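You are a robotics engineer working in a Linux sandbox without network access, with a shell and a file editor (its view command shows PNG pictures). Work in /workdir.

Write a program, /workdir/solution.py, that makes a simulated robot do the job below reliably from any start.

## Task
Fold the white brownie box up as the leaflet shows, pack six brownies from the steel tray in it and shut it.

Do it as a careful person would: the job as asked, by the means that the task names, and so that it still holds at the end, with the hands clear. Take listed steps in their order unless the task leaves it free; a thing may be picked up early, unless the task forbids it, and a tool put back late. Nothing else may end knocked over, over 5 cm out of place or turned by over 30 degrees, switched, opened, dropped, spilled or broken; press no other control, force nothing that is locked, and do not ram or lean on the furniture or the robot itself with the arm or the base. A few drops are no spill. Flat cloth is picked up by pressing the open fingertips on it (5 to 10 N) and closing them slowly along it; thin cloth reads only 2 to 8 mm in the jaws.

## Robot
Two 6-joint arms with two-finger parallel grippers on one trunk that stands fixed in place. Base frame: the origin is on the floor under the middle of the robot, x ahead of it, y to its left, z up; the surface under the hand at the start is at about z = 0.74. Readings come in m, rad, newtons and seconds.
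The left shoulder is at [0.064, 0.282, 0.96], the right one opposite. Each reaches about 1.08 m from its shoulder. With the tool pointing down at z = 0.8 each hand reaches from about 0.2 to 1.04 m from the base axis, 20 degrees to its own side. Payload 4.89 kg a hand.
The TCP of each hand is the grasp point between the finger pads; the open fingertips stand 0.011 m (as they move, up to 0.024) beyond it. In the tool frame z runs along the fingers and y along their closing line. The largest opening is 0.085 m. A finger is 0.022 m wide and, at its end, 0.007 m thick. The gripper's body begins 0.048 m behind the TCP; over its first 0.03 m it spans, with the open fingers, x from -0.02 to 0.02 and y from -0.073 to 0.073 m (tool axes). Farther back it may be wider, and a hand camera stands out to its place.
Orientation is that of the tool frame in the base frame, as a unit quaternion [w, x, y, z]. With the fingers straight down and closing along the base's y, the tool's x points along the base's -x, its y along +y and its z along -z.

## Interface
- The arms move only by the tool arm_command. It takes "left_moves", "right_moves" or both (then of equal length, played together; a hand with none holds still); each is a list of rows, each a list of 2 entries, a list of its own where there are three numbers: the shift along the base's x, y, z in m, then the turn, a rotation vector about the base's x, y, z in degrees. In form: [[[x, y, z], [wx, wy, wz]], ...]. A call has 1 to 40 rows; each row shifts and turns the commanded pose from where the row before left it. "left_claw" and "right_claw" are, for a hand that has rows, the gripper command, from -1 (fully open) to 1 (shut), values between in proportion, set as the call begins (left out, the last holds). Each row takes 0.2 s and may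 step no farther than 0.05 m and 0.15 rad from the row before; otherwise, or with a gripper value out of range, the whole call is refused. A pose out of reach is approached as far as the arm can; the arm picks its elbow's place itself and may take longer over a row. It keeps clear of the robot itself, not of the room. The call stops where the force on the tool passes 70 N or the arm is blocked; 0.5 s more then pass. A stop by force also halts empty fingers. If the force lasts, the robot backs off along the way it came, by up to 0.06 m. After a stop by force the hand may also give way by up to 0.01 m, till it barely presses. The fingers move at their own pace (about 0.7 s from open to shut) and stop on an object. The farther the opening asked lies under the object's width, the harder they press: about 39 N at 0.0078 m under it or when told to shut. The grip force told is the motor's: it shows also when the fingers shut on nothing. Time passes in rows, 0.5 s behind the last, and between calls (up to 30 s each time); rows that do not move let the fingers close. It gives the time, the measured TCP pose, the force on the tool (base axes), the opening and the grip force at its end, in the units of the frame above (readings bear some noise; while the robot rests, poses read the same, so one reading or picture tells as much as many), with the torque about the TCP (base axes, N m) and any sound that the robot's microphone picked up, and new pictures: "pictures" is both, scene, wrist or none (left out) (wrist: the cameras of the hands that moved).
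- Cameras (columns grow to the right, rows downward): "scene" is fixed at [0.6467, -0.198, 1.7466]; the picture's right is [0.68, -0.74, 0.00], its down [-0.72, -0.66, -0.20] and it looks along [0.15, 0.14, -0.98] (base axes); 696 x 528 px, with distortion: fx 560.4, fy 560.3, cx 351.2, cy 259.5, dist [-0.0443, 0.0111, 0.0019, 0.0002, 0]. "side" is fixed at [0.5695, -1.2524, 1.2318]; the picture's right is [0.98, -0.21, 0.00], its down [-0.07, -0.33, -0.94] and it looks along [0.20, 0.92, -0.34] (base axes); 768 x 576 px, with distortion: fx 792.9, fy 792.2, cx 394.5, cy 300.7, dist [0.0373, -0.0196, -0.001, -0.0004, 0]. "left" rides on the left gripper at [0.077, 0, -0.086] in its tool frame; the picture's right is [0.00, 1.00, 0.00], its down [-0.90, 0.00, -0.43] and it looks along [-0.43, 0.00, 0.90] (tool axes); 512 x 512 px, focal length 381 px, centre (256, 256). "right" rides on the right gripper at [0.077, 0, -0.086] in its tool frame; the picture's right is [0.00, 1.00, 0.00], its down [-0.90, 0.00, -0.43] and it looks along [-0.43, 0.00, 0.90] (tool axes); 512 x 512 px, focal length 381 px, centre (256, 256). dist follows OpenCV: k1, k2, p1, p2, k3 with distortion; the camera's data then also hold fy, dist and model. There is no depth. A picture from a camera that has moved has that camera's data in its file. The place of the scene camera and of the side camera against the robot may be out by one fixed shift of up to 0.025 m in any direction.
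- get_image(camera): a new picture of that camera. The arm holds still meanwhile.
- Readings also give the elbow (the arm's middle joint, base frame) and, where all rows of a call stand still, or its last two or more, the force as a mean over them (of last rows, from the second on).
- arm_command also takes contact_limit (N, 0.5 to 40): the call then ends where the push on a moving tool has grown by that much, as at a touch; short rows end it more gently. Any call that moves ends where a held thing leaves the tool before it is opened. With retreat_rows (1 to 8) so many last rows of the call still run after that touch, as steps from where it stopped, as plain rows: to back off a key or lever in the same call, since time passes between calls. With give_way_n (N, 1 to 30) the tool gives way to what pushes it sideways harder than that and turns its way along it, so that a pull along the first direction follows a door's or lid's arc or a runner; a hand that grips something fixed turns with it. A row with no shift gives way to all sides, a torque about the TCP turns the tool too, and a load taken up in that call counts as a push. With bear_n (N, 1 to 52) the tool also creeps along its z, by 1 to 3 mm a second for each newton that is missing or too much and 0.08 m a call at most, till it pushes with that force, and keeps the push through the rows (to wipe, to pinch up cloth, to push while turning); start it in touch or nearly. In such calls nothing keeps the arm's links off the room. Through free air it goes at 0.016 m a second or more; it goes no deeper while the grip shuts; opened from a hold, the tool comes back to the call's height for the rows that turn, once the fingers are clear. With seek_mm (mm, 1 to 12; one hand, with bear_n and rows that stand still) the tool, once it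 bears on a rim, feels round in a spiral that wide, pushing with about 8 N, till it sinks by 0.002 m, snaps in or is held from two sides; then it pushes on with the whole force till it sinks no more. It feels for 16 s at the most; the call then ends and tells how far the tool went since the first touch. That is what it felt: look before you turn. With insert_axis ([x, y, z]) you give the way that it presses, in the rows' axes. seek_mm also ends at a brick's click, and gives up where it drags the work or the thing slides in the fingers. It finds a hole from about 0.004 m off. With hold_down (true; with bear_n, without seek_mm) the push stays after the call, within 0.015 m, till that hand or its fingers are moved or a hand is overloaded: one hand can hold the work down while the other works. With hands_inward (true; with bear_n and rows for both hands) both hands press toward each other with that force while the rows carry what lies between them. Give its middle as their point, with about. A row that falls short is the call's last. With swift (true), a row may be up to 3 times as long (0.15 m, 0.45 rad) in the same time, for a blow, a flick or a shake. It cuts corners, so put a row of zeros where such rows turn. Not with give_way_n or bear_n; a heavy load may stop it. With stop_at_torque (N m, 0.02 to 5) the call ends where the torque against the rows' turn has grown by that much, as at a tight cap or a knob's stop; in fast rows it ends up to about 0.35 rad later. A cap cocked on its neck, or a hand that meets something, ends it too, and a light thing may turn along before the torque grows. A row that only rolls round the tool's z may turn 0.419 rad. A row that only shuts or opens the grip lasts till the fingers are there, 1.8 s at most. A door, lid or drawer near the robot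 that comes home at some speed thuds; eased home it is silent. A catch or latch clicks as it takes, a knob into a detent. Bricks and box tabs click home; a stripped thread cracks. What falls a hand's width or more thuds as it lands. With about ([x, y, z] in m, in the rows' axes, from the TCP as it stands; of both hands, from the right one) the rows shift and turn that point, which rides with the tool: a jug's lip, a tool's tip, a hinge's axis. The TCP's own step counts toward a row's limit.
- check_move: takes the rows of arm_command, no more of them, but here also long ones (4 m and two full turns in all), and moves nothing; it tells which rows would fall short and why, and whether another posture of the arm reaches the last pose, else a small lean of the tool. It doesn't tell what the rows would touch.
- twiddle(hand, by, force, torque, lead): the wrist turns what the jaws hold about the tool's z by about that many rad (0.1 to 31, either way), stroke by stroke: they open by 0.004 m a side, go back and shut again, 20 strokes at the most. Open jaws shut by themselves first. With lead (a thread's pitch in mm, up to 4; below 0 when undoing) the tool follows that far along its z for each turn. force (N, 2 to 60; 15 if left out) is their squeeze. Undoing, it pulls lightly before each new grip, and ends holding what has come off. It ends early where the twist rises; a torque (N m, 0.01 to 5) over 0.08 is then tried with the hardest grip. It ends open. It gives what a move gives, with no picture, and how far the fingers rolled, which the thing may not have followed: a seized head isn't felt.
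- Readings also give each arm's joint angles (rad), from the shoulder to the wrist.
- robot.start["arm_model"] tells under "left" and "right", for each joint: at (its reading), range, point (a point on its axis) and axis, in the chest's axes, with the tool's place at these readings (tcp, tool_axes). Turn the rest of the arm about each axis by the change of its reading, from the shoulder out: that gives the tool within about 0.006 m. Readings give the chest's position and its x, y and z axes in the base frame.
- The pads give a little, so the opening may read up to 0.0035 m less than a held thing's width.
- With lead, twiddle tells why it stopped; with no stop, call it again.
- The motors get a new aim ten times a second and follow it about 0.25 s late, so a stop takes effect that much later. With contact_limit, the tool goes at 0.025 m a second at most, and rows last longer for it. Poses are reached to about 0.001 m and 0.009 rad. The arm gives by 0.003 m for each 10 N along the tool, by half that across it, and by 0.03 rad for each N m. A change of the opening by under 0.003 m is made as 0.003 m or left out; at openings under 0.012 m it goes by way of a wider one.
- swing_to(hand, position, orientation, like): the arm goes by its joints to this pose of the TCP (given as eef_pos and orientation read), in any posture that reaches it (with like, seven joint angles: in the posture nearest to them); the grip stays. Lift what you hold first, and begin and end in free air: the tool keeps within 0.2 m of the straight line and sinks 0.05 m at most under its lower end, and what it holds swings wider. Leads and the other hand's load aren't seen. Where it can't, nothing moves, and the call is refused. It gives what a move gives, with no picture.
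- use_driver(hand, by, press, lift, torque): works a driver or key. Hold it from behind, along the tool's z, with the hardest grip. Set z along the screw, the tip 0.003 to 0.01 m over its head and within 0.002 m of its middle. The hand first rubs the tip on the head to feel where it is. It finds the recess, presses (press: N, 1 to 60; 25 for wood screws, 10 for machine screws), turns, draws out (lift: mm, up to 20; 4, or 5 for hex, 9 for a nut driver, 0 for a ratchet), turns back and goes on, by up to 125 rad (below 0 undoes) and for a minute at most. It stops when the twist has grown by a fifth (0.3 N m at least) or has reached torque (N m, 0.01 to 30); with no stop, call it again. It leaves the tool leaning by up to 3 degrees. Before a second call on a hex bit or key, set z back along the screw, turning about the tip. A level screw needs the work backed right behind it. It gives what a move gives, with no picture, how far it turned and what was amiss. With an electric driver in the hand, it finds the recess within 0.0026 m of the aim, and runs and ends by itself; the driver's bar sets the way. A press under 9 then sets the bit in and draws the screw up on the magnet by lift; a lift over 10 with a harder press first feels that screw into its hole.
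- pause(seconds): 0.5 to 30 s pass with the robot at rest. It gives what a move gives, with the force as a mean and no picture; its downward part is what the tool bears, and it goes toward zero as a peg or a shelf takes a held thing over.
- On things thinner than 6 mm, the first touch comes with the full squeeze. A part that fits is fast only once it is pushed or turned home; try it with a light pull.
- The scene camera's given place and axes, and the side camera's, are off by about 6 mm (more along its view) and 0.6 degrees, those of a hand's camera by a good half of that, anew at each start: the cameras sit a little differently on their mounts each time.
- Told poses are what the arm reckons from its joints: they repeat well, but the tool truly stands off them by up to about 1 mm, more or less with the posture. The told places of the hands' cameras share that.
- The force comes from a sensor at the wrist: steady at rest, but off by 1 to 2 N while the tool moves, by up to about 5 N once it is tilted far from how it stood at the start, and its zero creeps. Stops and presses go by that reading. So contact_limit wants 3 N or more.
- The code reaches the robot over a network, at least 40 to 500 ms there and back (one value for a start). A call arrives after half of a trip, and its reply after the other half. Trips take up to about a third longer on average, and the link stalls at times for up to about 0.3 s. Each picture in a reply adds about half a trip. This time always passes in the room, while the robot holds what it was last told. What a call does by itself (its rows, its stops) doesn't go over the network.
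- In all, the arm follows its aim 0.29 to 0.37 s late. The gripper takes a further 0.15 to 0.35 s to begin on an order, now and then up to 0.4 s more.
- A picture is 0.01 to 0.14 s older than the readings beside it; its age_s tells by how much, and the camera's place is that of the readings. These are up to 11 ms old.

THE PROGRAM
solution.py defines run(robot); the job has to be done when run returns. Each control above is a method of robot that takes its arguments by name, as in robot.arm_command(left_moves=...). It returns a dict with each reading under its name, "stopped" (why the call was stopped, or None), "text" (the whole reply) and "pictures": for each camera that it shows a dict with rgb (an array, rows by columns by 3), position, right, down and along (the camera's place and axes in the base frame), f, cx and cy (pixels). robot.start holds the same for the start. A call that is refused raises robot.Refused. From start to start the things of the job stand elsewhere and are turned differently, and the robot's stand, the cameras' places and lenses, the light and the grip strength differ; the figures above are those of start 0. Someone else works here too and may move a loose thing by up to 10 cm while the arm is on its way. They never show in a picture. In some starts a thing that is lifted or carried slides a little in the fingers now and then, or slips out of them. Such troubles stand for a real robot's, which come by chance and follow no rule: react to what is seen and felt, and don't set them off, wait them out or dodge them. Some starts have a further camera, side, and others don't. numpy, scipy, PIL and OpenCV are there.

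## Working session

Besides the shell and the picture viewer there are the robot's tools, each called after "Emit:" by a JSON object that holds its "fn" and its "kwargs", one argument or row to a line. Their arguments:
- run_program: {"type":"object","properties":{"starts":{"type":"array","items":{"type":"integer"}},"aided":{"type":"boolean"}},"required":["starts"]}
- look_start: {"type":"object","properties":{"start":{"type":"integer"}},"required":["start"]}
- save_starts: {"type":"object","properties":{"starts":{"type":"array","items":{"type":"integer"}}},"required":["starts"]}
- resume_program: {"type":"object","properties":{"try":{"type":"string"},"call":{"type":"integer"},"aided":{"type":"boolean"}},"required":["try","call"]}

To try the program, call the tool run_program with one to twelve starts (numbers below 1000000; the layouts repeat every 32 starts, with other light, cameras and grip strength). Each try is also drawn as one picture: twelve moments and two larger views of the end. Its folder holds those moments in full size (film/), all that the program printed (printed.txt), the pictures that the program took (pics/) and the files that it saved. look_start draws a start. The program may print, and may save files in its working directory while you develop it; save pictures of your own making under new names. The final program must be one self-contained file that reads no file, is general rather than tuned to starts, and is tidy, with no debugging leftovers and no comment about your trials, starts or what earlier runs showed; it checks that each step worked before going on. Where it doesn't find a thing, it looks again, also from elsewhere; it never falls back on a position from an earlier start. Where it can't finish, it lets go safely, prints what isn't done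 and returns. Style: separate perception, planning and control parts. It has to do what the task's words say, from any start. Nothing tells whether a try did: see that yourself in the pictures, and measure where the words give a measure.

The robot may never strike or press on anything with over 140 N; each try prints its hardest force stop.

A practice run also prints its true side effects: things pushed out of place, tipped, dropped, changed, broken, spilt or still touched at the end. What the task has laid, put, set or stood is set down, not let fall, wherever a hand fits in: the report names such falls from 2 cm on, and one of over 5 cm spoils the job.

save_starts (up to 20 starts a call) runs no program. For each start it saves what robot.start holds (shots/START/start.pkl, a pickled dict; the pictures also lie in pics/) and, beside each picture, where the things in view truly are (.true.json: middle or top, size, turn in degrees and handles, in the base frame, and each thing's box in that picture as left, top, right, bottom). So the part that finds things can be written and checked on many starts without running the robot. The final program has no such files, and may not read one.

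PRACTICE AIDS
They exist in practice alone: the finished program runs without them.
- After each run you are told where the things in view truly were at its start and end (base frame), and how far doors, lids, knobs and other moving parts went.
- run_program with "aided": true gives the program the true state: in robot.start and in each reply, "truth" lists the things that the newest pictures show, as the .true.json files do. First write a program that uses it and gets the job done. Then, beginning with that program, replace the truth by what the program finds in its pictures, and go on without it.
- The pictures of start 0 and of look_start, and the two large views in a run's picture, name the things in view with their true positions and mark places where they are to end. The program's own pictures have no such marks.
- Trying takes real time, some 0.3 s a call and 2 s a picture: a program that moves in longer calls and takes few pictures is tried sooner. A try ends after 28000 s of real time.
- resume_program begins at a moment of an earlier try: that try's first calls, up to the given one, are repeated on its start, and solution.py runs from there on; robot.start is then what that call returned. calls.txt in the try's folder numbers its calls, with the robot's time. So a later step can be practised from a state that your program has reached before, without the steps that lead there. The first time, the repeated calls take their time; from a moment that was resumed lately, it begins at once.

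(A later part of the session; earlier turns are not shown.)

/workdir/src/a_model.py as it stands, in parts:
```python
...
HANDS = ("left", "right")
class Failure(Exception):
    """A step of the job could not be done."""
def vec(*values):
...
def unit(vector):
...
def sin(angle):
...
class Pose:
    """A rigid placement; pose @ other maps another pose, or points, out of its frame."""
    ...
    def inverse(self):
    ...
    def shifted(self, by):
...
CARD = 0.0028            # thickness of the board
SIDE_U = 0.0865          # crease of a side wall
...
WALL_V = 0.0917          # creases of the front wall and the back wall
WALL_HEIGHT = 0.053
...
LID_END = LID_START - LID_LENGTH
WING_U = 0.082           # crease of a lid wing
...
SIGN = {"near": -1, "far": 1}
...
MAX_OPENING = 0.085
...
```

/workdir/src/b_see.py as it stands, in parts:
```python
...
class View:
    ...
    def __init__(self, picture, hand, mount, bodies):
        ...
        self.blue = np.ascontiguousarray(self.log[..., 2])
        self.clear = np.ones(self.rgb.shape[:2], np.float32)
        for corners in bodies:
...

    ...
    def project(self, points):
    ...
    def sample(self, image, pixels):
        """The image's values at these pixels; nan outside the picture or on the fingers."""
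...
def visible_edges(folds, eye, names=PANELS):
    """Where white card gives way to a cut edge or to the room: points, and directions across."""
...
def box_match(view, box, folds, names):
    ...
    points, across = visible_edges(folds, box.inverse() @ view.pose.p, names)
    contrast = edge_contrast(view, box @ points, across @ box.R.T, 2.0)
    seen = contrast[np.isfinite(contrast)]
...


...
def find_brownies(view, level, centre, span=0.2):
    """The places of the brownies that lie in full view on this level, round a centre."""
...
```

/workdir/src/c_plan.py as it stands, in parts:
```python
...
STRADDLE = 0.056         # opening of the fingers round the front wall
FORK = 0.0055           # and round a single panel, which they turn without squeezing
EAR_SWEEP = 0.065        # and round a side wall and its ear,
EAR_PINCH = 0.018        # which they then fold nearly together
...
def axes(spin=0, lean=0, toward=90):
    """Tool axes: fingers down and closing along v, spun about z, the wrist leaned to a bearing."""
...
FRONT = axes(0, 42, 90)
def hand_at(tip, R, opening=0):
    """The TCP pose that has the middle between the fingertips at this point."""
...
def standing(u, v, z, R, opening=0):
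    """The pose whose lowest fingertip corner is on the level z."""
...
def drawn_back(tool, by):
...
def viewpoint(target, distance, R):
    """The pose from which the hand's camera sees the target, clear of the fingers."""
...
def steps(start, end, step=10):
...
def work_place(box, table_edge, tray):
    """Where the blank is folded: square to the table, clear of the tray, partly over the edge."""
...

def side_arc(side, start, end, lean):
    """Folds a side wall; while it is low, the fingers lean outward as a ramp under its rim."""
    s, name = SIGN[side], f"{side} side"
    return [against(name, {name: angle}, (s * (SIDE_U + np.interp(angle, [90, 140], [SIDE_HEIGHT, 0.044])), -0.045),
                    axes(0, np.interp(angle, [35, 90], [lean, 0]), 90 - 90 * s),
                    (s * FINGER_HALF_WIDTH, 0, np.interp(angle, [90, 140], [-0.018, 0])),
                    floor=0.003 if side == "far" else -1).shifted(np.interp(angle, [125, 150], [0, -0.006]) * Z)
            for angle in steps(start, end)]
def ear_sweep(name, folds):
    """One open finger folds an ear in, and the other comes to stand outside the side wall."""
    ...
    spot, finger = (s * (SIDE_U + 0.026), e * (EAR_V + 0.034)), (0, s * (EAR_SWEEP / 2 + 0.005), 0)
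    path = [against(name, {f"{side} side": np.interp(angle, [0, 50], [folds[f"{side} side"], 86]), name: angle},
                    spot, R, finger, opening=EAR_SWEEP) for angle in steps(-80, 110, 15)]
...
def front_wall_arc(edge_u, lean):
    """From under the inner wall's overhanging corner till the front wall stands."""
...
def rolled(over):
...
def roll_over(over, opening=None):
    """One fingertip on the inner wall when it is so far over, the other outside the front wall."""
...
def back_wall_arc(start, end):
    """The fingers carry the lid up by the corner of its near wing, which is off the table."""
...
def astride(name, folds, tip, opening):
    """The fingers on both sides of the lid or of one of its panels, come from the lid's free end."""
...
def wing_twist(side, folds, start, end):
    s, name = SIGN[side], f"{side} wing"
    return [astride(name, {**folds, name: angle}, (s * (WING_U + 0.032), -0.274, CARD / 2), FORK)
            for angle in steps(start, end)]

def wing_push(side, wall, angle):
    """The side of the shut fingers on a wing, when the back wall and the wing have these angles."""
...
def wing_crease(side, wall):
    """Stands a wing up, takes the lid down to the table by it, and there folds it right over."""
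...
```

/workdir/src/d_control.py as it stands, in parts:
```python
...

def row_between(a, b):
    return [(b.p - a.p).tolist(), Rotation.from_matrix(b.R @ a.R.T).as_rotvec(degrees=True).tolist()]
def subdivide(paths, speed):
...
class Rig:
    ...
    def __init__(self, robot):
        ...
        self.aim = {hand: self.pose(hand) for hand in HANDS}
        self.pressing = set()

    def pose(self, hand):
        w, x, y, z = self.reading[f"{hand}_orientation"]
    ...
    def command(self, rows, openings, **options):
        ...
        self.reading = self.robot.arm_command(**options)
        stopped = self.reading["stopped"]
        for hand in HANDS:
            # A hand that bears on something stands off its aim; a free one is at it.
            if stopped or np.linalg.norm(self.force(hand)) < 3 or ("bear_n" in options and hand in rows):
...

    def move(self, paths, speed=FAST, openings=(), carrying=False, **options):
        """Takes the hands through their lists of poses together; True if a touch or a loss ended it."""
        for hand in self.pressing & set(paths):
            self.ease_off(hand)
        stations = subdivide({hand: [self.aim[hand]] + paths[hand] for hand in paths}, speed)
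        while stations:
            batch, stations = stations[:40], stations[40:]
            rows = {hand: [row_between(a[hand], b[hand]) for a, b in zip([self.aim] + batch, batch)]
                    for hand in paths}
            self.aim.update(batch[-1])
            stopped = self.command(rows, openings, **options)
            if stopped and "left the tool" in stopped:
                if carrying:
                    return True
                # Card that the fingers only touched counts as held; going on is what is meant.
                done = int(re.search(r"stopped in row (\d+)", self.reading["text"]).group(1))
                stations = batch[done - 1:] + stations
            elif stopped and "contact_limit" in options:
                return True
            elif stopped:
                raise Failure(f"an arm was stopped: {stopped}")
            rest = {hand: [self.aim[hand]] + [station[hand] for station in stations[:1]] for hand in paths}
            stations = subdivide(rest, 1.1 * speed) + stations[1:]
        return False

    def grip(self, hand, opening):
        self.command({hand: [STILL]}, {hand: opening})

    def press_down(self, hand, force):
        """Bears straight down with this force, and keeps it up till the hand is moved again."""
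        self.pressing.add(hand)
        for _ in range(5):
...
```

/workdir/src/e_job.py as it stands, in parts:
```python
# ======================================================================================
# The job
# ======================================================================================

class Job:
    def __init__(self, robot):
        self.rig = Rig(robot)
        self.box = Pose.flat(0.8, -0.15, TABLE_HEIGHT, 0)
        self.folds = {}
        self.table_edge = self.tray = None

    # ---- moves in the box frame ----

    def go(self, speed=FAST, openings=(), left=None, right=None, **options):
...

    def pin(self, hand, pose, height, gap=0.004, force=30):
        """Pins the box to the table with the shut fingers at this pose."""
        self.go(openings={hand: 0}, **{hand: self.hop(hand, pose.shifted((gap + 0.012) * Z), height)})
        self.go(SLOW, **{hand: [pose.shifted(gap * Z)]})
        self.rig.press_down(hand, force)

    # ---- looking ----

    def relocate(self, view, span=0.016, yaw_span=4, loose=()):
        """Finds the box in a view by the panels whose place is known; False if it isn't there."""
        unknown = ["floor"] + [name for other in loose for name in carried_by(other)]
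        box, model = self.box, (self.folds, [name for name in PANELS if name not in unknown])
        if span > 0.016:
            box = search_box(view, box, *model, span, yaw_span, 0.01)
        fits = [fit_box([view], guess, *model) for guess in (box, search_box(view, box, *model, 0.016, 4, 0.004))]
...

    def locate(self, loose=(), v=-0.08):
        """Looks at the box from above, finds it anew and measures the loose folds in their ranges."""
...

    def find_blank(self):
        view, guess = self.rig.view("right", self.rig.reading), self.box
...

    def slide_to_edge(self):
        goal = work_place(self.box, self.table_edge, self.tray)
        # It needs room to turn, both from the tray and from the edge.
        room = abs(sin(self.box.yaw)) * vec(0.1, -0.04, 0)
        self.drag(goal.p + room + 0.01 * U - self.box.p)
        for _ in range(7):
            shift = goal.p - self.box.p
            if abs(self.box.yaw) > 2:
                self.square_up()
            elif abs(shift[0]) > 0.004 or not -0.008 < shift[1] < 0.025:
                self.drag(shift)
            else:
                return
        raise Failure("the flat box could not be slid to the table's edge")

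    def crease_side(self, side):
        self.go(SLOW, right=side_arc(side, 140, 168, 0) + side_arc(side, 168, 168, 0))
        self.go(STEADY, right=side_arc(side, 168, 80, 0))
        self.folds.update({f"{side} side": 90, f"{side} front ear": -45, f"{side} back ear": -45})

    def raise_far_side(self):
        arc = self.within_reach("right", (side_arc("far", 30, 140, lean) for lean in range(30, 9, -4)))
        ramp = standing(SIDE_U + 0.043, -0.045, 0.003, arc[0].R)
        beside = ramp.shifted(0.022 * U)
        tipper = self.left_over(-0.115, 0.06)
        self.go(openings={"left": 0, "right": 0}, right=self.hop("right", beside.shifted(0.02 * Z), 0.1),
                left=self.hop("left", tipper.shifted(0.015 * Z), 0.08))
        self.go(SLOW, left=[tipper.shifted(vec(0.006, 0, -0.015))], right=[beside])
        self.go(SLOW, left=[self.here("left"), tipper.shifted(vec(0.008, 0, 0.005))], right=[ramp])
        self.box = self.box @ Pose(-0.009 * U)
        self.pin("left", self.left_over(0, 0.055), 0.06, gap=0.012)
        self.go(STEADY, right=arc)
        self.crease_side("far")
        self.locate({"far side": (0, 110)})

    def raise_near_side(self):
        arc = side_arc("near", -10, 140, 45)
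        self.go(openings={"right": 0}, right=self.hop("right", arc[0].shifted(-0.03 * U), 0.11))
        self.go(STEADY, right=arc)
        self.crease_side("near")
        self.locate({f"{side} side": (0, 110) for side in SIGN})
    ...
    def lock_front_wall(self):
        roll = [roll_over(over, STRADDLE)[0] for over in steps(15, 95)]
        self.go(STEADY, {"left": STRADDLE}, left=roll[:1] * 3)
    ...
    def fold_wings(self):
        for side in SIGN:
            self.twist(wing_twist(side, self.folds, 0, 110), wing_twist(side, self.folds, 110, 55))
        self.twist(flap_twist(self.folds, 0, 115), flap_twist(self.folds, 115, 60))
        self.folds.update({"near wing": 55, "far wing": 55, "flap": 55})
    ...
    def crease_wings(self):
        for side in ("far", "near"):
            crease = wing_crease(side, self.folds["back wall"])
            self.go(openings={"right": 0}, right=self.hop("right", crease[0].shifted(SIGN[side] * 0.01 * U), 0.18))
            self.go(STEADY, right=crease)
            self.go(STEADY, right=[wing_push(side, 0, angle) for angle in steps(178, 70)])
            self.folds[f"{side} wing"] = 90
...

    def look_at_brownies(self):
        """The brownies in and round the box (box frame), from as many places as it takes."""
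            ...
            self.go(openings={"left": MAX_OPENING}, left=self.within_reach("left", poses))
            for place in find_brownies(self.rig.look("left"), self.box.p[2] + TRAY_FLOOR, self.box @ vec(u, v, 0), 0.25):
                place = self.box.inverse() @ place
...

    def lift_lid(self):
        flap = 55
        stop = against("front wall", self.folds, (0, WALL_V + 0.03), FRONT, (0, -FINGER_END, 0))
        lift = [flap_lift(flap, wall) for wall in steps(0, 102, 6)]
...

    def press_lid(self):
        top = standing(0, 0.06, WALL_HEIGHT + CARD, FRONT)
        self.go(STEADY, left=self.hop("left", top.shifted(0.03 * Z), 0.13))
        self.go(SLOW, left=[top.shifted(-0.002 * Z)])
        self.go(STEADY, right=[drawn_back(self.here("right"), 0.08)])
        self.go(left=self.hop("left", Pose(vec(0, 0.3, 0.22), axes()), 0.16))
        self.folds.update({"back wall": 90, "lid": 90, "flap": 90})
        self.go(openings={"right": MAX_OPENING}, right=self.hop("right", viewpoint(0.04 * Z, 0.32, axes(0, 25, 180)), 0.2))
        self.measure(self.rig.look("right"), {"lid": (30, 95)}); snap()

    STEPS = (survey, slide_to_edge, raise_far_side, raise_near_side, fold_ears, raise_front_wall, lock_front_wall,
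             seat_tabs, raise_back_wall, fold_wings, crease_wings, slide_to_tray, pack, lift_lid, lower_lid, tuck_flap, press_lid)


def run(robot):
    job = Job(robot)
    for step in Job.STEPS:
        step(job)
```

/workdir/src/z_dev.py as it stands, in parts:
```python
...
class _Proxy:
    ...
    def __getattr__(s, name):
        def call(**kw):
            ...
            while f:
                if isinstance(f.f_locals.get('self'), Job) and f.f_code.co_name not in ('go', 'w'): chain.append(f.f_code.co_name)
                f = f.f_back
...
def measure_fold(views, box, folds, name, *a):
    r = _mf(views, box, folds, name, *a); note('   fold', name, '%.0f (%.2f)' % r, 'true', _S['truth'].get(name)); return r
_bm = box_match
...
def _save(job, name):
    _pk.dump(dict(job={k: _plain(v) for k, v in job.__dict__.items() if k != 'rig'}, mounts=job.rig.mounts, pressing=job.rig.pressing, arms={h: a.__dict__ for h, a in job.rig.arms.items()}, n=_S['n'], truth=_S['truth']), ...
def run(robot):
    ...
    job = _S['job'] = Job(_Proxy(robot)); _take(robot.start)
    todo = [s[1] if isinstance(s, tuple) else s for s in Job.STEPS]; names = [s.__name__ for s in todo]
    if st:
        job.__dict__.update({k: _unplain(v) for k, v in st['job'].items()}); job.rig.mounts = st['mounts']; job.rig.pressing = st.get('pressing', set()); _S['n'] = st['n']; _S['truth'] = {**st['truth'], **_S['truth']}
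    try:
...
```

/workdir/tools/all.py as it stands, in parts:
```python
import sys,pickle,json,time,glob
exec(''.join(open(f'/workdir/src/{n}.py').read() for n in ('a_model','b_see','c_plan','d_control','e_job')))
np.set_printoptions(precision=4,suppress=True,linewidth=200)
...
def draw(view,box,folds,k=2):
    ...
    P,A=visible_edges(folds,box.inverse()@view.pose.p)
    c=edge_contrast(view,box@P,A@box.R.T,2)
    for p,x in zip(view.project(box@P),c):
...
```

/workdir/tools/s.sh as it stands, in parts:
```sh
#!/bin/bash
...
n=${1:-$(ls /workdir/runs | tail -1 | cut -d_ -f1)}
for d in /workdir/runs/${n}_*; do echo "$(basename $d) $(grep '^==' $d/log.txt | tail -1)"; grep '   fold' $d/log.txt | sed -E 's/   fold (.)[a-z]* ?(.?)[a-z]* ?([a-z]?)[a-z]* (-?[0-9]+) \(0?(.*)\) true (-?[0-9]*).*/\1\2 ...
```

```bash
cd /workdir && cp -r src /tmp/src_old && cat > /tmp/e.py <<'EOF'
exec(open('/workdir/tools/ed.py').read())
# ---- perception
sub('b_see','''        self.clear = np.ones''','''        # Set against red, blue tells a cut edge from a shadow.
        self.pallor = (3 * self.blue - 2 * self.log[..., 0]) / 8
        self.clear = np.ones''')
put('b_see','''
def edge_contrast(view, image, points, across, reach):
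    """How much darker the image gets across each edge point, from -1 to 1 (nan: unseen)."""
    pixels = view.project(points)
    normals = unit(view.project(points + 0.001 * across) - pixels)
    before, beyond = (view.sample(image, pixels + by * normals) for by in (-reach, reach))
    return np.clip((before - beyond) / 0.25, -1, 1)


def measure_fold(view, box, folds, name, low, high, names):
    """The angle of a crease that puts these panels where they are seen; low if they aren't."""
    eye = box.inverse() @ view.pose.p

    def agreement(angle):
        points, across = visible_edges({**folds, name: angle}, eye, names)
        values = edge_contrast(view, view.pallor, box @ points, across @ box.R.T, 1.5)
        return np.nansum(values) / (np.isfinite(values).sum() + 10)

    coarse = max(np.arange(low, high + 0.1, 2), key=agreement)
    score, angle = max((agreement(a), a) for a in coarse + np.arange(-1.4, 1.5, 0.7))
    self_score[0] = score  #DEV
    return angle if score > 0.05 else low
''')
sub('b_see','edge_contrast(view, box @ points, across @ box.R.T, 2.0)','edge_contrast(view, view.blue, box @ points, across @ box.R.T, 2.0)')
# ---- control
sub('d_control','''        self.pressing = set()
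''','''        self.pressing = set()
        self.clicks = 0
''')
sub('d_control','''def row_between''','''class Blocked(Failure):
    """An arm did not get where it was sent."""


def row_between''')
sub('d_control','''        stopped = self.reading["stopped"]
''','''        stopped = self.reading["stopped"]
        self.clicks += "".join(re.findall(r"heard:.*", self.reading["text"])).count("click")
''')
put('d_control','''
    def move(self, paths, speed=FAST, openings=(), carrying=False, **options):
        """Takes the hands through their poses together; True if a touch or a loss ended that."""
        for hand in self.pressing & set(paths):
            self.ease_off(hand)
        stations = subdivide({hand: [self.aim[hand]] + paths[hand] for hand in paths}, speed)
        for _ in range(MAX_CALLS):
            batch, stations = stations[:MAX_ROWS], stations[MAX_ROWS:]
            rows = {hand: [row_between(a[hand], b[hand]) for a, b in zip([self.aim] + batch, batch)]
                    for hand in paths}
            self.aim.update(batch[-1])
            stopped = self.command(rows, openings, **options)
            if stopped and "left the tool" in stopped:
                if carrying:
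                    return True
                # Card that the fingers only touched counts as held; going on is what is meant.
                done = int(re.search(r"stopped in row (\\d+)", self.reading["text"]).group(1))
                stations = batch[done - 1:] + stations
            elif stopped and "contact_limit" in options:
                return True
            elif stopped or "out of reach" in self.reading["text"]:
                raise Blocked(f"an arm did not get there ({stopped or 'out of reach'})")
            if not stations:
                return False
            onward = {hand: [self.aim[hand], stations[0][hand]] for hand in paths}
            stations = subdivide(onward, 1.1 * speed) + stations[1:]
        raise Blocked("an arm keeps being stopped")

    def wait(self, seconds):
        self.reading = self.robot.pause(seconds=seconds)
''')
put('d_control','''
    def let_go(self):
        """Loosens both hands and draws them back along their fingers."""
        for hand in HANDS:
            if self.holds(hand) and self.opening(hand) > 0.001:
                self.grip(hand, self.opening(hand) + 0.015)
            self.move({hand: [drawn_back(self.pose(hand), 0.09)]}, STEADY, contact_limit=20)
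''',after='ease_off')
sub('c_plan','[folds[f"{side} side"], 86]','[folds[f"{side} side"], 89]')
sub('z_dev','''    r = _mf(views, box, folds, name, *a); note('   fold', name, '%.0f (%.2f)' % r, 'true', _S['truth'].get(name)); return r''',
'''    r = _mf(views, box, folds, name, *a); note('   fold', name, '%.0f (%.2f)' % (r, self_score[0]), 'true', _S['truth'].get(name.replace('wing', 'lid wing').replace('flap', 'lid flap'))); return r
self_score = [0]''')
sub('z_dev',"job.rig.pressing = st.get('pressing', set());","job.rig.pressing = st.get('pressing', set()); job.rig.clicks = st.get('clicks', 0);")
sub('z_dev',"pressing=job.rig.pressing,","pressing=job.rig.pressing, clicks=job.rig.clicks,")
sub('z_dev',"s[1] if isinstance(s, tuple)","s[0] if isinstance(s, tuple)")
sub('z_dev',"not in ('go', 'w')","not in ('go', 'w', '<lambda>')")
EOF
python3 /tmp/e.py && sed -i 's/c=edge_contrast(view,box@P/c=edge_contrast(view,view.blue,box@P/' tools/all.py && echo 'self_score=[0]' >> tools/all.py
python3 - <<'EOF'
s=open('/workdir/src/e_job.py').read()
def part(a,b): return s[s.index(a):s.index(b)]
new='''# ======================================================================================
# The job
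# ======================================================================================

TRIES = 3
SETTING_TIME = 4         # seconds for which a crease is held so that it sets
SIDES = [f"{side} side" for side in SIGN]
LID_PARTS = ["near wing", "far wing", "flap"]
FOLD_RANGES = {"side": (0, 120), "ear": (0, 140), "wall": (0, 70), "wing": (0, 120), "flap": (0, 110)}


class Job:
'''+part('    def __init__','    def pin(')+'''    def pin(self, hand, pose, height, gap=0.004, force=30):
        """Pins the box to the table with the shut fingers at this pose, unless they do already."""
        if hand in self.rig.pressing and np.linalg.norm(self.here(hand).p - pose.p) < 0.015:
            return
        self.go(openings={hand: 0}, **{hand: self.hop(hand, pose.shifted((gap + 0.012) * Z), height)})
        self.go(SLOW, **{hand: [pose.shifted(gap * Z)]})
        self.rig.press_down(hand, force)

    def park_left(self):
        self.go(left=self.hop("left", Pose(vec(0, 0.34, 0.22), axes()), 0.14))

    # ---- looking and checking ----

'''+part('    def relocate','    def locate')+'''    def locate(self, loose=()):
        """Looks at the box from above, finds it anew and measures the folds of the loose panels."""
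        v = -0.2 if "back wall" in loose else -0.08
        for distance, shift in ((0.4, 0), (0.47, 0.05), (0.47, -0.05)):
            pose = viewpoint((v + shift) * V, distance, axes(-self.box.yaw))
            up, *path = self.hop("right", pose, 0.095 if self.folds else 0.04)
            self.go(right=[up])
            self.go(openings={"right": MAX_OPENING}, right=path)
            view = self.rig.look("right")
            if self.relocate(view, loose=loose) or self.relocate(view, 0.15, 40, loose):
                for name in loose:
                    names = [name, "lid"] if name == "back wall" else [name]
                    self.folds[name] = measure_fold(view, self.box, self.folds, name,
                                                    *FOLD_RANGES[name.split()[-1]], names)
                return
        raise Failure("the box is lost from sight")

    def fold(self, names, least, action, loose=()):
        """Works on each of these panels till it is seen to rest at the least angle or more."""
        for attempt in range(TRIES + 1):
            slack = [name for name in names if self.folds.get(name, 0) < least]
            if not slack:
                return
            if attempt == TRIES:
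                raise Failure(f"the {slack[0]} does not stay folded")
            if attempt: note("RETRY", slack)  #DEV
            try:
                for name in slack:
                    action(name)
            except Blocked:
                self.rig.let_go()
            self.locate([*loose, *names])

'''+part('    def find_blank','    def slide_to_edge')+'''    def slide_to_edge(self):
        goal = work_place(self.box, self.table_edge, self.tray)
        # It needs room to turn, both from the tray and from the edge.
        room = abs(sin(self.box.yaw)) * vec(0.1, -0.04, 0)
        self.drag(goal.p + room + 0.01 * U - self.box.p)
        for _ in range(9):
            shift = goal.p - self.box.p
            if abs(self.box.yaw) > 2:
                self.square_up()
            elif abs(shift[0]) > 0.004 or not -0.008 < shift[1] < 0.025:
                self.drag(shift)
            else:
                return
        raise Failure("the flat box could not be slid to the table's edge")

    def lift_far_side(self, name):
        """The left hand tips the blank over the table's edge, so that the right gets under it."""
        if name in self.folds:
            self.park_left()
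            self.slide_to_edge()
        arc = self.within_reach("right", (side_arc(name, 30, 105, lean) for lean in range(30, 9, -4)))
        ramp = standing(SIDE_U + 0.043, -0.045, 0.003, arc[0].R)
        beside = ramp.shifted(0.022 * U)
        tipper = self.left_over(-0.115, 0.06)
        self.go(openings={"left": 0, "right": 0}, right=self.hop("right", beside.shifted(0.02 * Z), 0.1),
                left=self.hop("left", tipper.shifted(0.015 * Z), 0.08))
        self.go(SLOW, left=[tipper.shifted(vec(0.006, 0, -0.015))], right=[beside])
        self.go(SLOW, left=[self.here("left"), tipper.shifted(vec(0.008, 0, 0.005))], right=[ramp])
        self.box = self.box @ Pose(-TIPPING_SLIDE * U)
        self.pin("left", self.left_over(0, 0.055), 0.06, gap=0.012)
        self.go(STEADY, right=arc + side_arc(name, 105, 50, 0))

    def lift_near_side(self, name):
        self.pin("left", self.left_over(0, 0.055), 0.1)
        arc = side_arc(name, -10, 105, 33)
        self.go(openings={"right": 0}, right=self.hop("right", arc[0].shifted(0.04 * Z - 0.02 * U), 0.11))
        self.go(STEADY, right=[arc[0].shifted(-0.02 * U)] + arc + side_arc(name, 105, 50, 0))

    def crease_side(self, name):
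        self.pin("left", self.left_over(0, 0.055), 0.1)
        arc, outward = side_arc(name, 45, 140, 0), side_of(name) * U
        self.go(openings={"right": 0}, right=self.hop("right", arc[0].shifted(0.012 * outward), 0.1))
        self.go(STEADY, right=arc)
        self.go(SLOW, right=side_arc(name, 140, 166, 0))
        self.rig.wait(SETTING_TIME)
        self.go(STEADY, right=side_arc(name, 166, 80, 0))

    def raise_sides(self):
        self.fold(["far side"], 35, self.lift_far_side)
        self.fold(["near side"], 35, self.lift_near_side, ["far side"])
        self.fold(SIDES, 88, self.crease_side)

    def sweep_ear(self, name):
        u, v, lean = (0.01, 0.188, 35) if "front" in name else (0, 0.055, 30)
        self.pin("left", self.left_over(u, v, lean), 0.05)
        sweep = ear_sweep(name, self.folds)
        self.go(openings={"right": EAR_SWEEP}, right=self.hop("right", sweep[0], 0.1))
        self.go(STEADY, right=sweep[:-1])
        self.go(STEADY, right=sweep[-1:])
        self.rig.grip("right", EAR_PINCH)
        self.go(SLOW, right=[sweep[-1].shifted(0.045 * Z)])

    def fold_ears(self):
        for place in ("back", "front"):
            self.fold([f"{side} {place} ear" for side in SIGN], 74, self.sweep_ear, SIDES)

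    def raise_front_wall(self):
        self.pin("right", standing(0.005, -0.06, CARD, axes(0, 30, -90)), 0.1)
        edge_u = self.table_edge - (self.box @ (0.2 * V))[0]
        arc = front_wall_arc(edge_u, 30)
        self.go(left=self.hop("left", arc[0].shifted(0.025 * V + 0.03 * Z), 0.05))
        self.go(SLOW, left=[arc[0].shifted(0.025 * V)])
        self.go(STEADY, left=arc)
        roll = [roll_over(over, STRADDLE)[0] for over in steps(15, 95)]
        self.go(STEADY, {"left": STRADDLE}, left=roll[:1] * 3)
        self.go(SLOW, left=roll)
        for over in (110, 125, 140):
            pose, opening = roll_over(over)
            self.go(SLOW, {"left": opening}, left=[pose] * 2)
        self.go(SLOW, {"left": WALL_PINCH}, left=[wall_pinch()])
        if not self.rig.holds("left") or self.rig.opening("left") > WALL_PINCH + 0.005:
            raise Failure("the inner wall does not roll over")

    def lock_front_wall(self):
        """Squeezes the inner wall to the front wall and presses its tabs into the floor's slots."""
        self.go(STEADY, right=[self.here("right").shifted(0.02 * Z)])
        self.rig.grip("left", 0.006)
        self.box = self.box @ Pose(-0.012 * V)
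        self.rig.grip("left", WALL_PINCH)
        self.go(STEADY, left=self.hop("left", self.here("left"), 0.1)[:1])
        self.go(left=[self.left_over(0, 0.2).shifted(0.08 * Z)])
        self.folds.update(rolled(180))
        self.folds.update({name: 90 for name in (*SIDES, "near front ear", "far front ear")})
        for u, force in ((0, 30), (0.045, 40), (-0.02, 48)):
            self.locate()
            self.pin("right", standing(u, WALL_V - 0.005, WALL_HEIGHT + CARD, axes()), 0.1, force=force)
            self.go(STEADY, right=[self.here("right").shifted(0.03 * Z)])
            if self.rig.clicks >= 2:
                return
        if not self.rig.clicks:
            raise Failure("the tabs of the inner wall do not click home")

    def lift_back_wall(self, name):
        arc = back_wall_arc(-4, 104)
        beside = arc[0].shifted(-0.03 * V)
        self.go(openings={"right": 0}, right=self.hop("right", beside.shifted(0.06 * Z), 0.11))
        self.pin("left", self.left_over(0.02, -0.035), 0.1, force=38)
        self.go(STEADY, right=[beside] + arc + back_wall_arc(104, 24))
        self.go(right=[self.here("right").shifted(-0.07 * V - 0.02 * U)])

    def raise_back_wall(self):
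        self.fold(["back wall"], 20, self.lift_back_wall)

    def twist(self, name):
        """Takes a wing or the flap between the fingers and turns it over and part way back."""
        self.pin("left", self.left_over(0.02, -0.035), 0.1, force=38)
        path = twist_path(name, self.folds)
        self.go(openings={"right": 0.05}, right=self.hop("right", drawn_back(path[0], 0.06), 0.2))
        self.go(STEADY, right=path[:1])
        self.rig.grip("right", FORK)
        self.go(STEADY, right=path)
        self.rig.grip("right", 0.016)
        self.go(STEADY, right=[drawn_back(self.here("right"), 0.06)])

    def bend_lid_parts(self):
        self.fold(LID_PARTS, 42, self.twist, ["back wall"])

    def crease_wing(self, name):
        self.pin("left", self.left_over(0.02, -0.035), 0.1, force=38)
        crease = wing_crease(name, self.folds["back wall"])
        self.go(openings={"right": 0}, right=self.hop("right", crease[0].shifted(side_of(name) * 0.01 * U), 0.18))
        self.go(STEADY, right=crease)
        self.go(STEADY, right=[wing_push(name, 0, angle) for angle in steps(178, 70)])
        self.folds["back wall"] = 0

    def crease_wings(self):
        self.fold(["far wing", "near wing"], 85, self.crease_wing, ["back wall", "flap"])

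    def slide_to_tray(self):
        self.park_left()
        goal = vec(self.table_edge + 0.1, self.tray[:, 1].min() - 0.155, self.box.p[2])
        for _ in range(TRIES):
            self.drag(goal - self.box.p)
            if np.linalg.norm(goal - self.box.p) < 0.02:
                return
        raise Failure("the box could not be slid next to the tray")

'''+part('    def look_at_brownies','    def lift_lid').replace('''            for place in find_brownies(self.rig.look("left"), self.box.p[2]''','''            view = self.rig.look("left")
            self.relocate(view)
            for place in find_brownies(view, self.box.p[2]''')+part('    def lift_lid','    def press_lid').replace('''        flap = 55
''','''        self.park_left()
        self.locate()
        flap = self.folds["flap"]
''')+'''    def press_lid(self):
        top = standing(0, 0.06, WALL_HEIGHT + CARD, FRONT)
        self.go(STEADY, left=self.hop("left", top.shifted(0.03 * Z), 0.13))
        self.go(SLOW, left=[top.shifted(-0.002 * Z)])
        self.rig.wait(SETTING_TIME)
        self.go(STEADY, right=[drawn_back(self.here("right"), 0.08)])
        self.park_left()
        self.folds.update({"back wall": 90, "lid": 90, "flap": 90})
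        self.go(openings={"right": MAX_OPENING}, right=self.hop("right", viewpoint(0.04 * Z, 0.32, axes(0, 25, 180)), 0.2))
        self.rig.wait(SETTING_TIME)
        view = self.rig.look("right")
        self.folds["lid"] = measure_fold(view, self.box, self.folds, "lid", 30, 95, ["lid"])

    STEPS = (survey, slide_to_edge, raise_sides, fold_ears, raise_front_wall, lock_front_wall,
             raise_back_wall, bend_lid_parts, crease_wings, slide_to_tray, pack, lift_lid, lower_lid, tuck_flap, press_lid)


def run(robot):
    job = Job(robot)
    for step in Job.STEPS:
        step(job)
'''
open('/workdir/src/e_job.py','w').write(new)
exec(open('/workdir/tools/ed.py').read())
put('a_model','''
def side_of(name):
    """The sign of u at a side wall, an ear or a wing."""
    return SIGN[name.split()[0]]
''',after='carried_by')
sub('c_plan','def side_arc(side,','def side_arc(name,'); sub('c_plan','''    s, name = SIGN[side], f"{side} side"\n''','    s = side_of(name)\n'); sub('c_plan','0.003 if side == "far" else','0.003 if s > 0 else')
drop('c_plan','flap_twist')
put('c_plan','''
def twist_path(name, folds):
    """Astride a wing or the flap, the fingers turn it over and back to where it then rests."""
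    if name == "flap":
        spot, over = (0, LID_END - 0.018), 115
    else:
        spot, over = (side_of(name) * (WING_U + 0.032), -0.274), 110
    return [astride(name, {**folds, name: angle}, (*spot, CARD / 2), FORK)
            for angle in (*steps(folds.get(name, 0), over), *steps(over, over - 55))]
''',after='astride'); drop('c_plan','wing_twist')
sub('c_plan','def wing_push(side,','def wing_push(name,'); sub('c_plan','''    s, name = SIGN[side], f"{side} wing"\n''','    s = side_of(name)\n')
sub('c_plan','wing_push(side,','wing_push(name,',0); sub('c_plan','wing_crease(side,','wing_crease(name,')
put('c_plan','''
def wall_pinch():
    """The fingers upright round both walls, the outer one on the front wall."""
    return hand_at(vec(-0.01, WALL_V + CARD / 2 - WALL_PINCH / 2, 0.006), axes(), WALL_PINCH)
''',after='roll_over')
sub('c_plan','''FORK = 0.0055           #''','''WALL_PINCH = 0.034       # and round both front wall and inner wall,
FORK = 0.0055            #''')
sub('c_plan','''SLOTS =''','''TIPPING_SLIDE = 0.013    # a blank that is tipped over the edge slides this far toward it
SLOTS =''')
EOF
sed -i 's/grep -E "stopped|reach|heard|Failure/grep -E "stopped|reach|thud|Failure|Blocked/' tools/s.sh
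python3 tools/build.py dev
```

```text
(no output)
```

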